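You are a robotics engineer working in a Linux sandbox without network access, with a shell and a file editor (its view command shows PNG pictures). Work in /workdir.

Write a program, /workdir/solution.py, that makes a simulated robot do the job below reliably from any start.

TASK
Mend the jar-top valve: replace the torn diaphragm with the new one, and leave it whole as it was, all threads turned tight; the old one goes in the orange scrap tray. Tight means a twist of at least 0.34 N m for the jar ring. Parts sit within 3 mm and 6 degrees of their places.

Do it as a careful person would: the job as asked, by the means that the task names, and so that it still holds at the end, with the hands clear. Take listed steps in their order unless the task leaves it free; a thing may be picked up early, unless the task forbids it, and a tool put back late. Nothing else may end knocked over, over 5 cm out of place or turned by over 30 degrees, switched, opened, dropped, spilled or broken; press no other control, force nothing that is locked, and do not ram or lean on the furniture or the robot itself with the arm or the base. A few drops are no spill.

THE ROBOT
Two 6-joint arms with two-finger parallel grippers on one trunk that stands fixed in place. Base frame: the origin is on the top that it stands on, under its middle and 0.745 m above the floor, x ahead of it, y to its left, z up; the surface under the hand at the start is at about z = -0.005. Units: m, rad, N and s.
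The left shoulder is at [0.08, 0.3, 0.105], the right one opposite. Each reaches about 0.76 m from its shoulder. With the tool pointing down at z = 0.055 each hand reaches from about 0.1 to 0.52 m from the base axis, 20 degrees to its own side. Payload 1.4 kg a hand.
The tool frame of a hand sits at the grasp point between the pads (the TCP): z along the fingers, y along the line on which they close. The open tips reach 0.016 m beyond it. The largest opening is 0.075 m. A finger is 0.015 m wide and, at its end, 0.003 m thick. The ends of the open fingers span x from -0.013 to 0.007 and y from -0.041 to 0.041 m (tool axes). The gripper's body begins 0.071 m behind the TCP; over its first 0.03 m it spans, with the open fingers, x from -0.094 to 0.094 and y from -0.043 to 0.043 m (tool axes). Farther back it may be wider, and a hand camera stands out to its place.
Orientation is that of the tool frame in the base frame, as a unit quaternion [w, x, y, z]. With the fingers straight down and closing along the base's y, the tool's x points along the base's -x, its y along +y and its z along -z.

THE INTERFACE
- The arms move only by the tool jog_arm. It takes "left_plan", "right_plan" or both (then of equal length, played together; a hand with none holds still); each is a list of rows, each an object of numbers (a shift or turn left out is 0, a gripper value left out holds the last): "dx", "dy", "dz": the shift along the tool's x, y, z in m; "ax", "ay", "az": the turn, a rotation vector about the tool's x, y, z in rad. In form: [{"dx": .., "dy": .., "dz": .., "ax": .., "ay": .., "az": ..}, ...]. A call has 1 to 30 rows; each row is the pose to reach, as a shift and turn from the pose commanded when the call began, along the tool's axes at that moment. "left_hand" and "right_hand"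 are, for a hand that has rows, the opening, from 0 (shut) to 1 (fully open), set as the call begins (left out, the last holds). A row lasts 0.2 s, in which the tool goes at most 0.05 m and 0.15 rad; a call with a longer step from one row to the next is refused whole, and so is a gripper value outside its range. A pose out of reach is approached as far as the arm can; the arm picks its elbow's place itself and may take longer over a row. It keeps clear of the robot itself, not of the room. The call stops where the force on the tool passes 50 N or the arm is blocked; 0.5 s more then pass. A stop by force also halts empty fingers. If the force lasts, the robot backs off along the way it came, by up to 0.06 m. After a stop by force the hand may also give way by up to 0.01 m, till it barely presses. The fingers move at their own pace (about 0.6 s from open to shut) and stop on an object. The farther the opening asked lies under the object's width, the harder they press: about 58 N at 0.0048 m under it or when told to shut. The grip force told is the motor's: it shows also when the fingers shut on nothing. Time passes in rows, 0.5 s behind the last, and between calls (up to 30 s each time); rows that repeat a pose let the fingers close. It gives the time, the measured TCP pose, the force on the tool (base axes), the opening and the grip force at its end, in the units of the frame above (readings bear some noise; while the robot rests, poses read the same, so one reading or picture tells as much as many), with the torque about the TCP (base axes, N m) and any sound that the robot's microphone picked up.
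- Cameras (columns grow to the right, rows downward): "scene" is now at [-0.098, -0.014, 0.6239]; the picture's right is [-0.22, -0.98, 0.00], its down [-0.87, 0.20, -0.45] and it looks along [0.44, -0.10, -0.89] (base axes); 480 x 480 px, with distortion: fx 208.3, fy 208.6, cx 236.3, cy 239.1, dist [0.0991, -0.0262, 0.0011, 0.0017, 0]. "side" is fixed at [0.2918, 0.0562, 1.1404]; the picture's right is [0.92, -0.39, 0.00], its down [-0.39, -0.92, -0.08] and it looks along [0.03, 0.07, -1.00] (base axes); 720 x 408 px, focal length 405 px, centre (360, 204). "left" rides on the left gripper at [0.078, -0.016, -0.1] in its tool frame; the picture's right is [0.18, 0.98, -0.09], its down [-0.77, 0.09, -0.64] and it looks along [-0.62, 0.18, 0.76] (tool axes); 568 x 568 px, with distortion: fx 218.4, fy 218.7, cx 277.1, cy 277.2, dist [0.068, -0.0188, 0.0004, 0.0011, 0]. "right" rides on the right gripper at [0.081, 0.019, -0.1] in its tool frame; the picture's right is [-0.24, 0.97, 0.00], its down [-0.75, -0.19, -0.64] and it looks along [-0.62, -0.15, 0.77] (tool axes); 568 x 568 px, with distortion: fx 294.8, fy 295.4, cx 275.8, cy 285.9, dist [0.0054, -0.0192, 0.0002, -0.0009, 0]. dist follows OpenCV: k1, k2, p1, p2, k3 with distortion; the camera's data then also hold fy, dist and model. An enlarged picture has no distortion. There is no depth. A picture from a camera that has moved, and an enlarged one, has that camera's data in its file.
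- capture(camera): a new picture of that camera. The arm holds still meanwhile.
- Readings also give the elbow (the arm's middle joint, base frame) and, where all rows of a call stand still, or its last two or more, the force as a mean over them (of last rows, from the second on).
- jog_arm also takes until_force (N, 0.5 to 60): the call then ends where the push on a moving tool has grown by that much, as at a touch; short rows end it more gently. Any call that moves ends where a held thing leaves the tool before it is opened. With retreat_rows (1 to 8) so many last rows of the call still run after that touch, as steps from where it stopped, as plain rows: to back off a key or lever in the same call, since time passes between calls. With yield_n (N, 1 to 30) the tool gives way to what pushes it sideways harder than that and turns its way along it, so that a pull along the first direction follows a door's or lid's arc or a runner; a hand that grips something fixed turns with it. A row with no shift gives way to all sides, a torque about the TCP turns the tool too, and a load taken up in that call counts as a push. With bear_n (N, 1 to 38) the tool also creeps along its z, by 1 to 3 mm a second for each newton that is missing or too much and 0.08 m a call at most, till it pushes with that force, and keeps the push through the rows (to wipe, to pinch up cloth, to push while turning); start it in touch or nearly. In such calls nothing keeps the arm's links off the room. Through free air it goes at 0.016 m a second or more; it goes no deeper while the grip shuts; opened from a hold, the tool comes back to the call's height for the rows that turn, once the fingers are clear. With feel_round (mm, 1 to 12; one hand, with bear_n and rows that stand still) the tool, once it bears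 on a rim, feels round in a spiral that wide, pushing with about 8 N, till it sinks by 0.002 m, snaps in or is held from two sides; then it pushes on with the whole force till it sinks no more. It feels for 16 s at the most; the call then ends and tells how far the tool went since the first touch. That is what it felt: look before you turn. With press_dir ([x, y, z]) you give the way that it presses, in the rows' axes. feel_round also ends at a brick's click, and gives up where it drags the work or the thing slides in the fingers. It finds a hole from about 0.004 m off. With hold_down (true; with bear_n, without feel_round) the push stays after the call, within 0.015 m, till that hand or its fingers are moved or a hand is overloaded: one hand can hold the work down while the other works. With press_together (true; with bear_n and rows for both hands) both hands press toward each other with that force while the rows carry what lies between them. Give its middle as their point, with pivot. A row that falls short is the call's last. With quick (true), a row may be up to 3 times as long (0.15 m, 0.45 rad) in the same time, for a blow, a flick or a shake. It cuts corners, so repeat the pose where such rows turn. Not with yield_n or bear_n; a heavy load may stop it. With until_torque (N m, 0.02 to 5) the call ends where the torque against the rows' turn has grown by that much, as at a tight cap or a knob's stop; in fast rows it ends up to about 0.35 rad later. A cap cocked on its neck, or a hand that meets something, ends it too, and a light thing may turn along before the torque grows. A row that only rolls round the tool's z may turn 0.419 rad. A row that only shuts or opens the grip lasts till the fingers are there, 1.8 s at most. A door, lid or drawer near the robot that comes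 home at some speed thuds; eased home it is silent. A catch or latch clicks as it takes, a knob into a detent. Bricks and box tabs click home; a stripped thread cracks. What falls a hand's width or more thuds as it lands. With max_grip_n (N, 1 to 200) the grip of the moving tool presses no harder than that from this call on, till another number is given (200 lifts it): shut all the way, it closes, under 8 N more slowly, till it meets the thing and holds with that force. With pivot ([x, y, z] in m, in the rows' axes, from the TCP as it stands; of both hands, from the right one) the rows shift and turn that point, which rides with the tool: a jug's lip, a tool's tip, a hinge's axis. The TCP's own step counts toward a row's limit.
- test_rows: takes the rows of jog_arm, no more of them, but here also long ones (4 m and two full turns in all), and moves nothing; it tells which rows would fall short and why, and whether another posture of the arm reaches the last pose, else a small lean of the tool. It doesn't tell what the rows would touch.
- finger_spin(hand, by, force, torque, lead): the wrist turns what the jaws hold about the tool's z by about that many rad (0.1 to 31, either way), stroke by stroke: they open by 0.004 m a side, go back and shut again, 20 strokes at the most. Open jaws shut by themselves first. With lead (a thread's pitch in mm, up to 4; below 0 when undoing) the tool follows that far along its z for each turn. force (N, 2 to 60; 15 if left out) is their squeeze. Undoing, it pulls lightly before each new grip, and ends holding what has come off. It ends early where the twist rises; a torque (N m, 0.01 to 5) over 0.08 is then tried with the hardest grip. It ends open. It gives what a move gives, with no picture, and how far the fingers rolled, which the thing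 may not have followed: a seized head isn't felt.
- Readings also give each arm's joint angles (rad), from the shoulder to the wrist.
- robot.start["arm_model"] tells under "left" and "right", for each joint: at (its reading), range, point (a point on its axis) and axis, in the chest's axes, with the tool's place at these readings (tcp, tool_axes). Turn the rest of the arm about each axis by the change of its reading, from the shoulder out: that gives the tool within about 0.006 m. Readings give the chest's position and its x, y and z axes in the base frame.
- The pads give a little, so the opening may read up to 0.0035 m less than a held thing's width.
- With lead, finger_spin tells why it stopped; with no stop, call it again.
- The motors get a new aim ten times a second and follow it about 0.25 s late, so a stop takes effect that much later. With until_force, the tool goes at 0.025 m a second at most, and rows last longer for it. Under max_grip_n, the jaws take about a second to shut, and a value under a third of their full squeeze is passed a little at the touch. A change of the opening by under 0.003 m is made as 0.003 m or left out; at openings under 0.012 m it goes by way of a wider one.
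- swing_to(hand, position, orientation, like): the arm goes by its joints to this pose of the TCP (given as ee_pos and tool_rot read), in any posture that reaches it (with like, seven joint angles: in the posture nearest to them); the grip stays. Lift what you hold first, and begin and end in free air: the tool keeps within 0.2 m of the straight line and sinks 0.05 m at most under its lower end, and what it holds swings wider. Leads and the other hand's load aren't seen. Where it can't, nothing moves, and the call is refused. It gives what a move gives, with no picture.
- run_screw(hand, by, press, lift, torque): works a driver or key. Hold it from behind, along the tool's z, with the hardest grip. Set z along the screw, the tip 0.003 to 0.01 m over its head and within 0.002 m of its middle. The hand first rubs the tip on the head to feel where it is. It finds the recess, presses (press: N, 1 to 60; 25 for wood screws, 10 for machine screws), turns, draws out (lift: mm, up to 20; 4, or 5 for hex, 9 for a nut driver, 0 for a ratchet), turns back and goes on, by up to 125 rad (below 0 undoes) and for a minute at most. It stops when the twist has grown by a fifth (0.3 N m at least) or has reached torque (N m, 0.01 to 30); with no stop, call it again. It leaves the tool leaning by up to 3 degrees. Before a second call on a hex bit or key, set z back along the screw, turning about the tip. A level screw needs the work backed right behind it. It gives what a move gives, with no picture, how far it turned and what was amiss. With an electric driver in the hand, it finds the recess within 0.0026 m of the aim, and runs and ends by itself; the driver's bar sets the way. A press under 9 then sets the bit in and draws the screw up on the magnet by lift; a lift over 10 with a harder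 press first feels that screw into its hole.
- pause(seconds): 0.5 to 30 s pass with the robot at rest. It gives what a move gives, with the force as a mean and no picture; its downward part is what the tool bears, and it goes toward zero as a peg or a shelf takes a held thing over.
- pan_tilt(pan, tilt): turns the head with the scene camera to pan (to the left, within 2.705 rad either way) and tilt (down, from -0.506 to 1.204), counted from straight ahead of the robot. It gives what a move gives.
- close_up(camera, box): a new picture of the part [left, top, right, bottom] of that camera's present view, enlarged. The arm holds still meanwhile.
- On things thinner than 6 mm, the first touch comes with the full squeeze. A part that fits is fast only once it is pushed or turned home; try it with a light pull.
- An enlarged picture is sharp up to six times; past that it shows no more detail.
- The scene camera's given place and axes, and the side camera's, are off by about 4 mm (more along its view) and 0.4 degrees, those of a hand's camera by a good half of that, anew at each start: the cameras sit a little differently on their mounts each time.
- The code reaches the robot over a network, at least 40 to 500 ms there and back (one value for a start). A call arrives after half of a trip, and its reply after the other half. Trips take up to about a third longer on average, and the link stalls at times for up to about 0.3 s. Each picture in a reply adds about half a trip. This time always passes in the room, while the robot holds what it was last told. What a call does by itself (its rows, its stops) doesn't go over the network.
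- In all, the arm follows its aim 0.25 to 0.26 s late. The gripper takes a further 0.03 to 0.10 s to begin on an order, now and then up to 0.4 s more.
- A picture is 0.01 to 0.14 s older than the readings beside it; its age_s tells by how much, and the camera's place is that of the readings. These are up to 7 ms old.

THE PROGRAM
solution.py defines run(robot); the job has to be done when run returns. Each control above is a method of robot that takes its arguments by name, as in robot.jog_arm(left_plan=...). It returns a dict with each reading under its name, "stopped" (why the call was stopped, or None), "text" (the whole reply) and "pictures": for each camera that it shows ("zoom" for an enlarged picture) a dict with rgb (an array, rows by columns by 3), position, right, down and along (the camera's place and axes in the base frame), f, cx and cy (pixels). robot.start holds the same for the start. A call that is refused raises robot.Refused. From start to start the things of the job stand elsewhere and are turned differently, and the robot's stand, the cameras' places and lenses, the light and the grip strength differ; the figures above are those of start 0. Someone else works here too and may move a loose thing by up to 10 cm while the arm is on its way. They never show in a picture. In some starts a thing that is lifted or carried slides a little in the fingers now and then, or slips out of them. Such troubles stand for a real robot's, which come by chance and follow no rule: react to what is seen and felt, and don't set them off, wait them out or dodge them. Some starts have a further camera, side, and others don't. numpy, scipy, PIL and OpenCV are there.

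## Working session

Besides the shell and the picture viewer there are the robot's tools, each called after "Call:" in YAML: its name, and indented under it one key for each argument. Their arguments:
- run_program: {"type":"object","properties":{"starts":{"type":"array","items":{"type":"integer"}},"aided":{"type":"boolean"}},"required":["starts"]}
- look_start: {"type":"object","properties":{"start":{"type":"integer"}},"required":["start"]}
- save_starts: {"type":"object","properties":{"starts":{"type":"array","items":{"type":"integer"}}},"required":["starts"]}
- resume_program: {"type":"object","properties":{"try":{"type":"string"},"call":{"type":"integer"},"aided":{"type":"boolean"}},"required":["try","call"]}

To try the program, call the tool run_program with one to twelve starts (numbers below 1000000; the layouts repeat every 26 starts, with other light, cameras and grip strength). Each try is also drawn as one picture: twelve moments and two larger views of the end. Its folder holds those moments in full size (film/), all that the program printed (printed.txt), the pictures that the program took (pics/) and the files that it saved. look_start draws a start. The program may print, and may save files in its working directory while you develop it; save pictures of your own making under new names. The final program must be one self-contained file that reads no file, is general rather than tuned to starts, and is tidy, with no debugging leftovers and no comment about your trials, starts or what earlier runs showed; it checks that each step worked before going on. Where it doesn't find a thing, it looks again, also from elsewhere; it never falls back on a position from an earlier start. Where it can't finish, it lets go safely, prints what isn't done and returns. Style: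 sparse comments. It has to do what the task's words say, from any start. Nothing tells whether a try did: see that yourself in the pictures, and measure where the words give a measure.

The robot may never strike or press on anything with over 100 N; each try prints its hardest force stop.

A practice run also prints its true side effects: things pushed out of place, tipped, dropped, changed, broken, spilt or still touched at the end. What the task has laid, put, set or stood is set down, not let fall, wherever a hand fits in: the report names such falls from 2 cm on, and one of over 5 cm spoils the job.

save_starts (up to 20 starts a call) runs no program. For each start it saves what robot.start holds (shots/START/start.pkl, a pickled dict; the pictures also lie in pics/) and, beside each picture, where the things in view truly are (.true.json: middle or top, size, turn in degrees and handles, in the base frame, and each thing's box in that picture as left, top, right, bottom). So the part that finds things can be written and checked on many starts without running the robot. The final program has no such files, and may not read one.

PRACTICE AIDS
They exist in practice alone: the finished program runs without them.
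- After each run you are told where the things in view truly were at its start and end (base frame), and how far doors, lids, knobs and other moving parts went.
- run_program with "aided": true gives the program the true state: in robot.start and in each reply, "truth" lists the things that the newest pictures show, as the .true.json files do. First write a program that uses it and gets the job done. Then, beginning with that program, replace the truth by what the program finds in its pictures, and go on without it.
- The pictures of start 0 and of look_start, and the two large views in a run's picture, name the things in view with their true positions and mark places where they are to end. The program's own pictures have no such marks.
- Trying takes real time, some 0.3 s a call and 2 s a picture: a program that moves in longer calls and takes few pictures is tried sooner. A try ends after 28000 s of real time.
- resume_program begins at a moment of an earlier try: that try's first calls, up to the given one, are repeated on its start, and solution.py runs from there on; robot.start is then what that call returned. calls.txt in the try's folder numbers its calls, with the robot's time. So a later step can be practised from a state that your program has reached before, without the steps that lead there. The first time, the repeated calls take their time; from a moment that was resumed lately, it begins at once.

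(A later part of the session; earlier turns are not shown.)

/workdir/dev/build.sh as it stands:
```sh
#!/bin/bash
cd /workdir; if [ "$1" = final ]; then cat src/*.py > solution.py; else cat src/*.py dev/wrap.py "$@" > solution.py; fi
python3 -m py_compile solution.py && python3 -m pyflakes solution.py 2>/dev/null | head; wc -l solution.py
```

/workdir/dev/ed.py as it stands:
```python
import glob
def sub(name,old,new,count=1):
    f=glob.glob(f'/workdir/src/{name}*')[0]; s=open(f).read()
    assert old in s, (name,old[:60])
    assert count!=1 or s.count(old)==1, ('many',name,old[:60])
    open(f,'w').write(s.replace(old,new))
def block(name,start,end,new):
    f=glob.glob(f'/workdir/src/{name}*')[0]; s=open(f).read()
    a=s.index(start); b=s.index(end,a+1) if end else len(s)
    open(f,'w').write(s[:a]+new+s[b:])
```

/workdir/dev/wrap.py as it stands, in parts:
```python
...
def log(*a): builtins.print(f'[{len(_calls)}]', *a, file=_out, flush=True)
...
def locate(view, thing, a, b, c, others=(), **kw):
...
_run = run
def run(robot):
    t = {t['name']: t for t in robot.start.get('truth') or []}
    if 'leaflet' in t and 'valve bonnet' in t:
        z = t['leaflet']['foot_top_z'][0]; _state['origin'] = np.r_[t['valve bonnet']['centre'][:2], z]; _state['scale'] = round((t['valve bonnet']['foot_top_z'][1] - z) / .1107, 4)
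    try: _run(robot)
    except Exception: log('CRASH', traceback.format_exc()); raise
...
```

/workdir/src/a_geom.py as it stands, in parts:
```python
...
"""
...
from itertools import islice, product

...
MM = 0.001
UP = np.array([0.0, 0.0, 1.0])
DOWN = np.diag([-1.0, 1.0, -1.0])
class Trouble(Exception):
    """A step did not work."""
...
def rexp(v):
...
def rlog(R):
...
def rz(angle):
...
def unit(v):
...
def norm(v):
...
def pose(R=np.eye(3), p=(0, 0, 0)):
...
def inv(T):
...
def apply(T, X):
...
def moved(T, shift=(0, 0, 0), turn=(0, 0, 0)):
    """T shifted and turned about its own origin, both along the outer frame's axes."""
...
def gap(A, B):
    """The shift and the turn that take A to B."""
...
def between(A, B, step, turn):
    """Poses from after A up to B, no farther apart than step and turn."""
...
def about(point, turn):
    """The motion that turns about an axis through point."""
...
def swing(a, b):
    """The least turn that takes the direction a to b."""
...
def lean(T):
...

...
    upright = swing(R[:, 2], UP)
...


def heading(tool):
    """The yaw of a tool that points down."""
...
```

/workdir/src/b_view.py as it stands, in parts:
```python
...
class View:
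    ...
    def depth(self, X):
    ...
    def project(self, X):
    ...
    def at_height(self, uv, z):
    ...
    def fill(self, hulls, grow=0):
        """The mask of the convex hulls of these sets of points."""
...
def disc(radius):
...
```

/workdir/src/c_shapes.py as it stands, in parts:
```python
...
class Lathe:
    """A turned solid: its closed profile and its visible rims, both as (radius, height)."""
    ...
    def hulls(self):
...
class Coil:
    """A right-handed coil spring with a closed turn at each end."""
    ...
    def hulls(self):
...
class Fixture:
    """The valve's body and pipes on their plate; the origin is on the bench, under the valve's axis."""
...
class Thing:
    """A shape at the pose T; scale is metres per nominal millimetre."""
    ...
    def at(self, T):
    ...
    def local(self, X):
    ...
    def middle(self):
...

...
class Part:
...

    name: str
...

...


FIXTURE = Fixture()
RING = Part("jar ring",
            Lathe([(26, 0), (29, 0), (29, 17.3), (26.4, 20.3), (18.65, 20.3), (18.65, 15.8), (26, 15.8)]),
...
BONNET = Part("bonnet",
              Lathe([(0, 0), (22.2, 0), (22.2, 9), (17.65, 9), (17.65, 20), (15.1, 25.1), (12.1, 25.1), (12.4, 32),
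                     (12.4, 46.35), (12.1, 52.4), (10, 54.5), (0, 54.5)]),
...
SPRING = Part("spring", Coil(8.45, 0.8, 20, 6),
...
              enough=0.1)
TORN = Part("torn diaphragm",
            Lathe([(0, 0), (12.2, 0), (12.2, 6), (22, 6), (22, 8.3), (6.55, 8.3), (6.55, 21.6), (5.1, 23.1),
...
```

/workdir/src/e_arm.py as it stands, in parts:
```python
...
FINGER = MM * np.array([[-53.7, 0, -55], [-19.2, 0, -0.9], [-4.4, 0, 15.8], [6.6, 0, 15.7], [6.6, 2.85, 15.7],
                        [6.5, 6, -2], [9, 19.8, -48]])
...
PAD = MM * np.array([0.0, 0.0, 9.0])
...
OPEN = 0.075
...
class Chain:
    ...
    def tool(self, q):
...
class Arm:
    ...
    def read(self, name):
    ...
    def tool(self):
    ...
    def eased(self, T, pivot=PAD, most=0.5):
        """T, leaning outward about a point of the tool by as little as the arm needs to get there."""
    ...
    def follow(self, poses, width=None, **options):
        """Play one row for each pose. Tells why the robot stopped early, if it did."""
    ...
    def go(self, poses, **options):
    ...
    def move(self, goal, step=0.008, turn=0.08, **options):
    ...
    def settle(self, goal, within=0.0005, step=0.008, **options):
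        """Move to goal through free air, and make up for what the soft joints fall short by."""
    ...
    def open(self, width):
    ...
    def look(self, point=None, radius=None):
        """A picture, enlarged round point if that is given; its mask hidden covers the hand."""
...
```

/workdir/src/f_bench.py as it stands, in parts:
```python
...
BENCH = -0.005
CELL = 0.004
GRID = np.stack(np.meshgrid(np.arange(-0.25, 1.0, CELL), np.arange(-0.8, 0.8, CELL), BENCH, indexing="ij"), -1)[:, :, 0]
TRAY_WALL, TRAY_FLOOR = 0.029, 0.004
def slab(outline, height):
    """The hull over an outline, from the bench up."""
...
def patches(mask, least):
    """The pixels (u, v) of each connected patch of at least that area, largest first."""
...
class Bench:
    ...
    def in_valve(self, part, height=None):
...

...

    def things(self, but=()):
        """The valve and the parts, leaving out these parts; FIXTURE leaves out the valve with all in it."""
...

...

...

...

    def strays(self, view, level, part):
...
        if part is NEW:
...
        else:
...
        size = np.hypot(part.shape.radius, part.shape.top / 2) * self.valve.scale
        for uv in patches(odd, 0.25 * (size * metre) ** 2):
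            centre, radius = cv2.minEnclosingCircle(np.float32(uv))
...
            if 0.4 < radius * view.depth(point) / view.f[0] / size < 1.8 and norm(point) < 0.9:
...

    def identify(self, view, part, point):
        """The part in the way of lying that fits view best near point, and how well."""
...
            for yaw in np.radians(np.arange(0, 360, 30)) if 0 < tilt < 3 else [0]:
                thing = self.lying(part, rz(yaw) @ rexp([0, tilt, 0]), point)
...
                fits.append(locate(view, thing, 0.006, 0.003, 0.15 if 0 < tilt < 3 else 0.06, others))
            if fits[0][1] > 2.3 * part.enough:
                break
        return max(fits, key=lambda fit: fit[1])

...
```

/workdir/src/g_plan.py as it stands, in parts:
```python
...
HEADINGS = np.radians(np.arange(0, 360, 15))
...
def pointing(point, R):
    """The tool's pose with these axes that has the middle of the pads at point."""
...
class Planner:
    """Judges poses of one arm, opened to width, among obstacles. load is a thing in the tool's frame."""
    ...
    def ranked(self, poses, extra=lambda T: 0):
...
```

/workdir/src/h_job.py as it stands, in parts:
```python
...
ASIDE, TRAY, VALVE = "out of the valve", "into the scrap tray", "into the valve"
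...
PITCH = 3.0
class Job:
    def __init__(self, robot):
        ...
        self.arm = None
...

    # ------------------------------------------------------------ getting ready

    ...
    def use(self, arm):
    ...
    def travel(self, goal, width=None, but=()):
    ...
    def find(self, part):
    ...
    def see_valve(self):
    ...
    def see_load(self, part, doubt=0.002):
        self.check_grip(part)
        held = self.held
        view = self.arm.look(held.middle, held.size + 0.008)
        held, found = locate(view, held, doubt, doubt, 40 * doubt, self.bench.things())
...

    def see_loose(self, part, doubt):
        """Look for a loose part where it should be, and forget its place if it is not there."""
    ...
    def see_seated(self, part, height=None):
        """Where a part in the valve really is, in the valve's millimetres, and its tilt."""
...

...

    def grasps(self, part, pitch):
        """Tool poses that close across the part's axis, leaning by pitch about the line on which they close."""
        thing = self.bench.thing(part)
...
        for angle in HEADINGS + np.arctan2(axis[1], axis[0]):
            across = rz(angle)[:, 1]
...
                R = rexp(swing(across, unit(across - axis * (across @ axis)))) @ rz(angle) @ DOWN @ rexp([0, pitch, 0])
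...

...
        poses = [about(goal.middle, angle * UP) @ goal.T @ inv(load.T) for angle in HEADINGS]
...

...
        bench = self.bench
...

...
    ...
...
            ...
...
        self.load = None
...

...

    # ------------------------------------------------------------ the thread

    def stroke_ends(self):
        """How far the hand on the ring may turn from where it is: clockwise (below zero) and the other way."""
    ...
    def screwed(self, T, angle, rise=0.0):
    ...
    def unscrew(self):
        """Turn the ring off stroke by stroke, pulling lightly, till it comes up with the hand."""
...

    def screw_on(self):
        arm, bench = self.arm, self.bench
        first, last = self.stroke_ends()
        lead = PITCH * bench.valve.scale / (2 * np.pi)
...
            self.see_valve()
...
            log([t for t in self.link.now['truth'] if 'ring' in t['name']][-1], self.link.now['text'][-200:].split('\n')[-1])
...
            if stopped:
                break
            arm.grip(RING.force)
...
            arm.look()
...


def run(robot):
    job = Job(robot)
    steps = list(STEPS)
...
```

```bash
cd /workdir; cat > /tmp/e.py <<'E'
import sys; sys.path.insert(0,'/workdir/dev')
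from ed import *
block('c','class Part:',None,'''@dataclass(eq=False)
class Part:
    """A part of the valve and how it is handled; lengths are nominal millimetres, tilts degrees."""

    name: str
    shape: object
    seat: float         # the height of its underside when it is in its place,
    gate: float         # where it meets what guides it,
    clear: float        # and where it is free of all below it
    grips: tuple        # (height, width) where it is held; the last is for when it lies upside down
    force: float
    rests: tuple        # the tilts at which it can lie
    frees: tuple        # the tilts at which it may be let go
    enough: float = 0.2  # the least fit that counts as seeing it

    def grip(self, thing):
        return self.grips[-1 if lean(thing.T) > 1.2 else 0]


FIXTURE = Fixture()
RING = Part("jar ring",
            Lathe([(26, 0), (29, 0), (29, 17.3), (26.4, 20.3), (18.65, 20.3), (18.65, 15.8), (26, 15.8)]),
            seat=50.5, gate=63, clear=111, grips=((13, 58.3),), force=40, rests=(0, 90, 180), frees=(0, 20, 40, 90))
BONNET = Part("bonnet",
              Lathe([(0, 0), (22.2, 0), (22.2, 9), (17.65, 9), (17.65, 20), (15.1, 25.1), (12.1, 25.1), (12.4, 32),
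                     (12.4, 46.35), (12.1, 52.4), (10, 54.5), (0, 54.5)]),
              seat=56.2, gate=62, clear=77, grips=((39, 24.3),), force=35, rests=(0, 103), frees=(0, 12, 24, 103))
SPRING = Part("spring", Coil(8.45, 0.8, 20, 6),
              seat=56.2, gate=71, clear=71, grips=((12, 18.3),), force=15, rests=(0, 90), frees=(0, 12, 90),
              enough=0.1)
TORN = Part("torn diaphragm",
            Lathe([(0, 0), (12.2, 0), (12.2, 6), (22, 6), (22, 8.3), (6.55, 8.3), (6.55, 21.6), (5.1, 23.1),
                   (0, 23.1)]),
            seat=47.7, gate=56, clear=62, grips=((17.5, 13), (7, 44)), force=25, rests=(0, 139, 180),
            frees=(0, 30, 60, 139))
NEW = replace(TORN, name="new diaphragm")


''')
sub('a','from itertools','from dataclasses import dataclass, replace\nfrom itertools')
block('f','    def strays(',None,'''    def floor(self, point):
        """The height of the flat thing under point."""
        if (abs(self.valve.local(point)[:2]) < FIXTURE.corners[2, :2]).all():
            return BENCH + FIXTURE.thickness * self.valve.scale
        return BENCH + TRAY_FLOOR * (self.depth_in_tray(point) > 0)

    def depth_in_tray(self, point):
        return cv2.pointPolygonTest(np.float32(self.tray[:, :2] / MM), tuple(point[:2] / MM), True) * MM

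    def strays(self, view, level, part):
        """Pixels where view shows something unexplained of about the part's size, the largest first."""
        warmth = view.warmth(1.0) - level
        metre = view.f[0] / view.depth(view.at_height([view.width / 2, view.height / 2], BENCH))
        tray = view.fill([slab(self.tray, TRAY_WALL)], 0.003 * metre)
        if part is NEW:
            odd = (warmth > 0.6) & (view.rgb[..., 0] + 12 > 1.4 * (view.rgb[..., 1] + 12)) & ~tray
        else:
            known = view.fill([hull for thing in self.things([part]) for hull in thing.hulls()], 0.003 * metre)
            odd = (warmth > 0.13) & ~known & ~tray & ~view.hidden
        odd = ndimage.binary_closing(odd & ~view.fill([self.leaflet]), disc(0.003 * metre + 1))
        size = np.hypot(part.shape.radius, part.shape.top / 2) * self.valve.scale
        for uv in patches(odd, 0.25 * (size * metre) ** 2):
            centre, radius = cv2.minEnclosingCircle(np.float32(uv))
            point = view.at_height(centre, BENCH)
            if 0.4 < radius * view.depth(point) / view.f[0] / size < 1.8 and norm(point) < 0.9:
                yield np.array(centre)

    def identify(self, view, part, point):
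        """The part in the way of lying that fits view best near point, and how well."""
        fits, others, uv = [], self.things([part]), view.project(point)
        for tilt in np.radians(part.rests):
            for yaw in np.radians(np.arange(0, 360, 30)) if 0 < tilt < 3 else [0]:
                thing = self.lying(part, rz(yaw) @ rexp([0, tilt, 0]), point)
                thing = self.lying(part, thing.T[:3, :3], view.at_height(uv, thing.middle[2]))
                fits.append(locate(view, thing, 0.006, 0.003, 0.15 if 0 < tilt < 3 else 0.06, others))
            if fits[0][1] > 2.3 * part.enough:
                break
        return max(fits, key=lambda fit: fit[1])

    def lying(self, part, R, point):
        """The part, turned by R, resting with its middle over point."""
        thing = Thing(part.shape, pose(R), self.valve.scale)
        height = self.floor(point) - np.vstack(thing.hulls())[:, 2].min()
        return thing.at(pose(R, np.r_[(point - thing.middle)[:2], height]))

    def spots(self, part, arms, ends, count):
        """Bare places for the part, in the open and in easy reach of arms, the nearest to ends first."""
        free = self.bare & (norm(GRID - self.tray.mean(0)) > 0.075)
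        for other, thing in self.loose.items():
            if other is not part:
                free &= norm((GRID - thing.middle)[..., :2]) > thing.size + 0.012
        X = GRID[ndimage.distance_transform_edt(free) * CELL > part.shape.radius * MM + 0.024]
        faces = ConvexHull(self.leaflet).equations
        reach = norm(X[:, None] - [arm.base for arm in arms])
        cramped = np.c_[0.17 - norm(X), 0.1 - (X @ faces[:, :3].T + faces[:, 3]).max(1), 0.19 - reach, reach - 0.43]
        X = X[np.argsort(norm(X[:, None] - ends).mean(1) + 3 * np.maximum(cramped, 0).sum(1))]
        spots = []
        while len(X) and len(spots) < count:
            spots.append(X[0])
            X = X[norm(X - X[0]) > 0.04]
        return spots


''')
block('h','    def opening(self, part):','    # ------------------------------------------------------------ the thread','''    def opening(self, width):
        return min(width * self.bench.valve.scale + (0.02 if width > 20 else 0.013), OPEN)

    def grasps(self, part, pitch):
        """Tool poses that close across the part's axis, leaning by pitch about the line on which they close."""
        thing = self.bench.thing(part)
        axis, point = thing.T[:3, 2], thing.point(part.grip(thing)[0])
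        for angle in HEADINGS + np.arctan2(axis[1], axis[0]):
            across = rz(angle)[:, 1]
            if abs(across @ axis) < 0.15:
                R = rexp(swing(across, unit(across - axis * (across @ axis)))) @ rz(angle) @ DOWN @ rexp([0, pitch, 0])
                T = pointing(point, R)
                yield moved(T, UP * max(self.bench.floor(point) + 0.002 - apply(T, FINGER[2:4])[:, 2].min(), 0))

    def settings(self, planner, part, load, R, place, tilt):
        """Ranked tool poses that put the load, whose axes are R now, into the valve or down at place, tilted so."""
        R = tilted(R, tilt)
        goal = self.bench.in_valve(part) if place is VALVE else self.bench.lying(part, R, place)
        poses = [about(goal.middle, angle * UP) @ goal.T @ inv(load.T) for angle in HEADINGS]
        if place is VALVE and part in (BONNET, SPRING):
            return planner.ranked(poses, lambda T: 5 * norm(gap(T, poses[0])[1]) * (part not in self.strayed))
        # A lying part is set upright most easily when its top points at the arm.
        away = unit(goal.middle - planner.arm.base) * (tilt > 1.2)
        return planner.ranked(poses, lambda T: norm(away) + (T @ load.T)[:3, 2] @ away)

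    def ends(self, part, goal, arm):
        """Where and how tilted the arm might put the part next: (what is then left to do, place, tilt)."""
        bench = self.bench
        thing, tray = bench.thing(part), bench.tray.mean(0)
        if goal is not ASIDE:
            yield (0, VALVE, 0) if goal is VALVE else (0, tray, lean(thing.T) * (lean(thing.T) > 1.2))
        last = tray if goal is TRAY else bench.valve.middle
        arms = [arm, min(self.arms, key=lambda other: norm(other.base - last))]
        spots = bench.spots(part, arms, [thing.middle, last], 8)
        for tilt in np.radians(part.frees):
            if tilt < lean(thing.T) + 0.15:
                for rank, spot in enumerate(spots):
                    yield 3 * (goal is not ASIDE) + 3 * tilt + 0.15 * rank, spot, tilt

    def plan(self, part, goal, arms):
        """The cheapest next move for the part: arm, grasp, place and tilt."""
        bench, best = self.bench, (np.inf,)
        thing = bench.thing(part)
        width = self.opening(part.grip(thing)[1])
        for arm in arms:
            outside, inside = (Planner(bench, arm, width, but) for but in ([part], [part, FIXTURE]))
            ends = list(self.ends(part, goal, arm))
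            for pitch in (0, -0.2, 0.2, -0.4, 0.4, -0.6, 0.6, -0.75, 0.75):
                for cost, grasp in (inside if self.in_mouth(part) else outside).ranked(self.grasps(part, pitch))[:2]:
                    cost += 2 * abs(pitch) + 0.8 * (arm is not self.arms[0])
                    load = thing.at(inv(grasp) @ thing.T)
                    for rest, place, tilt in ends:
                        if cost + rest < best[0] and (place is not VALVE or lean(load.T) > np.pi - 0.3):
                            planner = inside if place is VALVE else outside
                            for more, _ in self.settings(planner, part, load, thing.T[:3, :3], place, tilt)[:1]:
                                if cost + rest + more < best[0]:
                                    best = cost + rest + more, arm, grasp, place, tilt
        if len(best) == 1:
            raise Trouble(f"no arm can move the {part.name} from where it lies")
        return best[1:]

    # ------------------------------------------------------------ handling

    def bring(self, part, goal):
        """Move the part until it is seen where it belongs, starting afresh after each trouble."""
        troubles = []
        for _ in range(16):
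            if self.bench.thing(part) is None:
                self.find(part)
            if self.arrived(part, goal):
                return
            try:
                self.use(self.plan(part, goal, self.arms)[0])
                place, tilt = self.pick(part, goal)
                if place is VALVE:
                    self.insert(part)
                else:
                    self.set_down(part, place, tilt)
            except Trouble as trouble:
                troubles.append(trouble)
                self.recover(part)
                if len(troubles) > 6:
                    raise
        raise Trouble(f"the {part.name} does not get {goal}")

    def recover(self, part):
        """Put down what is still held, and get the hand clear."""
        arm = self.arm
        if self.load is not None and self.holds(part):
            try:
                self.rise(self.clearance(part, self.held))
                spot = self.bench.spots(part, [arm], [self.held.middle], 1)[0]
                self.set_down(part, spot, lean(self.held.T) * (lean(self.held.T) > 0.6))
                return
            except Trouble:
                self.bench.loose.pop(part, None)
        if self.load is not None:
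            self.strayed.add(part)
        self.load = None
        arm.open(arm.width + 0.012)
        arm.follow([arm.eased(T) for T in between(arm.aim, moved(arm.aim, 0.04 * UP), 0.008, 0.1)])

    def in_mouth(self, part):
        return norm((self.bench.thing(part).middle - self.bench.valve.middle)[:2]) < 0.028

    def arrived(self, part, goal):
        if goal is VALVE:
            return part in self.bench.seated
        if goal is TRAY:
            return self.bench.depth_in_tray(self.bench.thing(part).middle) > 0.02
        return not self.in_mouth(part)

    def approach(self, part, goal):
        """Come over the part and look at it, until it is seen where the grasp was planned for."""
        arm, bench = self.arm, self.bench
        for _ in range(3):
            thing = bench.thing(part)
            _, grasp, place, tilt = self.plan(part, goal, [arm])
            above = np.vstack(thing.hulls())[:, 2].max() - apply(grasp, PAD)[2] + 0.022
            self.travel(arm.eased(moved(grasp, above * UP)), self.opening(part.grip(thing)[1]))
            if part in bench.seated:
                self.see_valve()
            else:
                self.see_loose(part, 0.008)
            now = bench.thing(part)
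            if norm(now.middle - thing.middle) < 0.008 and norm(swing(thing.T[:3, 2], now.T[:3, 2])) < 0.07:
                break
        return thing, grasp, above, place, tilt

    def pick(self, part, goal):
        arm, bench = self.arm, self.bench
        thing, grasp, above, place, tilt = self.approach(part, goal)
        height, self.width = part.grip(thing)

        def over(rise):
            return arm.eased(moved(grasp, bench.thing(part).point(height) - thing.point(height) + rise * UP))

        arm.settle(over(above - 0.01), 0.001)
        arm.settle(over(0), 0.001)
        if part in bench.seated:
            self.see_valve()
        else:
            self.see_loose(part, 0.002)
        arm.settle(over(0), 0.0007)
        if part is RING and part in bench.seated:
            self.unscrew()
        else:
            arm.grip(part.force)
            self.load = thing.at(inv(arm.tool) @ bench.thing(part).T)
            self.load.T[1, 3] -= self.load.point(height)[1]
        bench.forget(part)
        self.check_grip(part)
        self.rise(self.clearance(part, self.held))
        self.see_load(part)
        return place, tilt

    def clearance(self, part, thing):
        """How far the part has to rise before it may go sideways."""
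        x, y, z = self.bench.valve.local(thing.point(0))
        return max(part.clear + 8 - z, 5) * self.bench.valve.scale if np.hypot(x, y) < 30 else 0.016

    def holds(self, part):
        return -0.0045 < self.arm.width - self.width * self.bench.valve.scale < 0.003

    def check_grip(self, part):
        if not self.holds(part):
            raise Trouble(f"the fingers do not hold the {part.name}")

    def rise(self, height):
        pivot = PAD if self.load is None else self.load.middle
        poses = between(self.arm.aim, moved(self.arm.aim, height * UP), 0.006, 0.1)
        self.arm.go([self.arm.eased(T, pivot) for T in poses])

    def release(self):
        self.arm.open(self.opening(self.width))
        self.load = None

    def setting(self, part, place, tilt):
        planner = Planner(self.bench, self.arm, self.opening(self.width), [part] + [FIXTURE] * (place is VALVE))
        for more in (0, 0.1, 0.2):
            for _, T in self.settings(planner, part, self.load, self.held.T[:3, :3], place, tilt + more):
                return T
        raise Trouble(f"the hand cannot put the {part.name} down as it holds it")

    def set_down(self, part, place, tilt):
        arm, bench = self.arm, self.bench
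        goal = self.setting(part, place, tilt)
        self.travel(moved(goal, 0.014 * UP))
        self.see_load(part)
        lying = bench.lying(part, tilted(self.held.T[:3, :3], lean(goal @ self.load.T) * (tilt > 0)), place)
        goal = lying.T @ inv(self.load.T)
        arm.settle(moved(goal, 0.007 * UP), 0.001)
        arm.move(moved(goal, -0.004 * UP), 0.003)
        arm.move(goal)
        bench.loose[part] = bench.lying(part, tilted(lying.T[:3, :3], tilt * (tilt > 1.2)), self.held.middle)
        self.release()
        self.rise(0.03)
        self.see_loose(part, 0.003)

    def holding_at(self, part, height, R):
        """The tool's pose that holds the load on the valve's axis at this height, with axes as near R as may be."""
        seat = self.bench.in_valve(part, height).T
        R = R @ self.load.T[:3, :3]
        T = pose(rexp(swing(R[:, 2], seat[:3, 2])) @ R, seat[:3, 3]) @ inv(self.load.T)
        return self.arm.eased(T, self.load.middle)

    def align(self, part, height, R, within):
        for _ in range(4):
            self.arm.settle(self.holding_at(part, height, R), within * 0.7, 0.005)
            self.see_valve()
            self.see_load(part, 0.001)
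            shift, turn = gap(self.arm.tool, self.holding_at(part, height, R))
            if norm(shift[:2]) < within and norm(turn) < 0.025:
                return

    def insert(self, part):
        arm, bench = self.arm, self.bench
        R = self.setting(part, VALVE, 0)[:3, :3]
        self.travel(self.holding_at(part, part.clear + 12, R))
        rest = part.seat + (6 if part is RING else 0)
        for _ in range(3):
            self.align(part, part.clear + 8, R, 0.0015)
            self.align(part, part.gate + 3, R, 0.0005)
            arm.move(self.holding_at(part, rest - 4, R), 0.002)
            self.see_valve()
            self.see_load(part, 0.001)
            if bench.valve.local(self.held.point(0))[2] < rest + 2:
                break
        else:
            raise Trouble(f"the {part.name} does not go home")
        if part is RING:
            self.screw_on()
        else:
            arm.move(self.holding_at(part, rest, R))
            self.release()
        bench.seated.append(part)
        self.rise(0.03)
        self.see_valve()
        self.see_seated(part)

''')
sub('h','''        held = self.held
        view''','''        self.check_grip(part)
        held = self.held
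        view''')
sub('h','''        self.load = None

    # ------------------------------------------------------------ getting''','''        self.load = self.width = None
        self.strayed = set()

    # ------------------------------------------------------------ getting''')
sub('f','''    def things(self''','''    def forget(self, part):
        self.seated = [other for other in self.seated if other is not part]
        self.loose.pop(part, None)

    def things(self''')
sub('a','''def heading(''','''def tilted(R, tilt):
    """R, turned by the least that makes its z lean by tilt."""
    upright = swing(R[:, 2], UP)
    return rexp(upright - unit(upright) * tilt) @ R


def heading(''')
block('h','    def screw_on(','def run(','''    def screw_on(self):
        arm, bench = self.arm, self.bench
        first, last = self.stroke_ends()
        lead = PITCH * bench.valve.scale / (2 * np.pi)
        start = self.holding_at(RING, RING.seat, arm.aim[:3, :3])
        rise, angle = 0.0055, 0.0
        for _ in range(int(16 / (last - first)) + 3):
            angles = np.arange(angle, first, -0.06)
            stopped = arm.follow([self.screwed(start, a, rise - 0.004 + (a - angle) * lead) for a in angles], until_torque=0.2)
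            now = rlog(arm.tool[:3, :3] @ start[:3, :3].T)[2]
            rise = max(rise + (now - angle) * lead, 0)
            self.release()
            arm.go([self.screwed(start, a, rise) for a in np.linspace(now, last, 14)])
            arm.settle(self.screwed(start, last, rise), 0.001)
            self.see_valve()
            self.see_seated(RING, RING.seat + rise / MM)
            log([t for t in self.link.now['truth'] if 'ring' in t['name']][-1], self.link.now['text'][-200:].split('\\n')[-1])
            angle = last
            if stopped:
                break
            arm.grip(RING.force)
        arm.grip(200)
        for i in range(14):
            arm.follow([self.screwed(start, last - 0.02 * i, 0)] * 3)
            arm.look()
            log(arm.read('grasp_force'), [t['yaw'] for t in self.link.now['truth'] if 'jar ring' in t['name']], self.link.now.get('left_mean moment'), self.link.now.get('left_mean force'))
        self.release()


''')
E
python3 /tmp/e.py; sed -i 's/id(DIAPHRAGM)/id(TORN.shape)/' dev/wrap.py; dev/build.sh
```

```text
1589 solution.py
```

Call:
run_program:
  starts: [1,4]
  aided: true

```text
start 1: the program crashed; ended at 11 s after 7 calls; force stops 0; side effects: none; picture: runs/015_start1/film.png
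truly, at the start (base frame, m): new diaphragm middle [0.0, 0.089, 0.002], turned 96.0 degrees; valve bonnet middle [0.28, 0.121, 0.07], turned -98.0 degrees; jar ring middle [0.28, 0.121, 0.049], turned 61.0 degrees; orange scrap tray top [0.241, -0.178, -0.006], turned -81.0 degrees; scrap tray middle [0.241, -0.178, 0.005], turned -81.0 degrees; leaflet middle [0.485, 0.024, 0.13], turned -96.0 degrees
truly, at the end (base frame, m): new diaphragm middle [0.0, 0.089, 0.002], turned 96.0 degrees; valve bonnet middle [0.28, 0.121, 0.07], turned -98.0 degrees; jar ring middle [0.28, 0.121, 0.049], turned 61.0 degrees; orange scrap tray top [0.241, -0.178, -0.006], turned -81.0 degrees; scrap tray middle [0.241, -0.178, 0.005], turned -81.0 degrees; leaflet middle [0.485, 0.024, 0.13], turned -96.0 degrees
Traceback (most recent call last):
  File "solution.py", line 1587, in run
    try: _run(robot)
         ~~~~^^^^^^^
  File "solution.py", line 1519, in run
    job.prepare()
    ~~~~~~~~~~~^^
  File "solution.py", line 1566, in g
    try: r = f(self, *a, **k)
             ~^^^^^^^^^^^^^^^
  File "solution.py", line 1082, in prepare
    self.find(NEW)
    ~~~~~~~~~^^^^^
  File "solution.py", line 1566, in g
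    try: r = f(self, *a, **k)
             ~^^^^^^^^^^^^^^^
  File "solution.py", line 1158, in find
    thing, found = bench.identify(bench.scene(point, 0.06), part, point)
                                  ~~~~~~~~~~~^^^^^^^^^^^^^
  File "solution.py", line 843, in scene
    view = self.link.capture("scene") if point is None else self.link.close_up("scene", point, radius)
                                                            ~~~~~~~~~~~~~~~~~~^^^^^^^^^^^^^^^^^^^^^^^^
  File "solution.py", line 589, in close_up
    half = lens.f[0] * radius * norm(point - lens.eye) / max(lens.depth(point), 0.03) ** 2
                                     ~~~~~~^~~~~~~~~~
ValueError: operands could not be broadcast together with shapes (2,) (3,)

start 4: the program crashed; ended at 11 s after 7 calls; force stops 0; side effects: none; picture: runs/015_start4/film.png
truly, at the start (base frame, m): new diaphragm middle [0.328, -0.27, 0.006], turned 157.0 degrees; valve bonnet middle [0.316, 0.158, 0.081], turned -91.0 degrees; jar ring middle [0.316, 0.158, 0.058], turned -91.0 degrees; orange scrap tray top [0.209, -0.01, -0.002], turned 159.0 degrees; leaflet middle [0.577, 0.285, 0.133], turned -111.0 degrees; scrap tray middle [0.209, -0.01, 0.009], turned 159.0 degrees
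truly, at the end (base frame, m): new diaphragm middle [0.328, -0.27, 0.006], turned 157.0 degrees; valve bonnet middle [0.316, 0.158, 0.081], turned -91.0 degrees; jar ring middle [0.316, 0.158, 0.058], turned -91.0 degrees; orange scrap tray top [0.209, -0.01, -0.002], turned 159.0 degrees; leaflet middle [0.577, 0.285, 0.133], turned -111.0 degrees; scrap tray middle [0.209, -0.01, 0.009], turned 159.0 degrees
Traceback (most recent call last):
  File "solution.py", line 1587, in run
    try: _run(robot)
         ~~~~^^^^^^^
  File "solution.py", line 1519, in run
    job.prepare()
    ~~~~~~~~~~~^^
  File "solution.py", line 1566, in g
    try: r = f(self, *a, **k)
             ~^^^^^^^^^^^^^^^
  File "solution.py", line 1082, in prepare
    self.find(NEW)
    ~~~~~~~~~^^^^^
  File "solution.py", line 1566, in g
    try: r = f(self, *a, **k)
             ~^^^^^^^^^^^^^^^
  File "solution.py", line 1158, in find
    thing, found = bench.identify(bench.scene(point, 0.06), part, point)
                                  ~~~~~~~~~~~^^^^^^^^^^^^^
  File "solution.py", line 843, in scene
    view = self.link.capture("scene") if point is None else self.link.close_up("scene", point, radius)
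                                                            ~~~~~~~~~~~~~~~~~~^^^^^^^^^^^^^^^^^^^^^^^^
  File "solution.py", line 589, in close_up
    half = lens.f[0] * radius * norm(point - lens.eye) / max(lens.depth(point), 0.03) ** 2
                                     ~~~~~~^~~~~~~~~~
ValueError: operands could not be broadcast together with shapes (2,) (3,)
```

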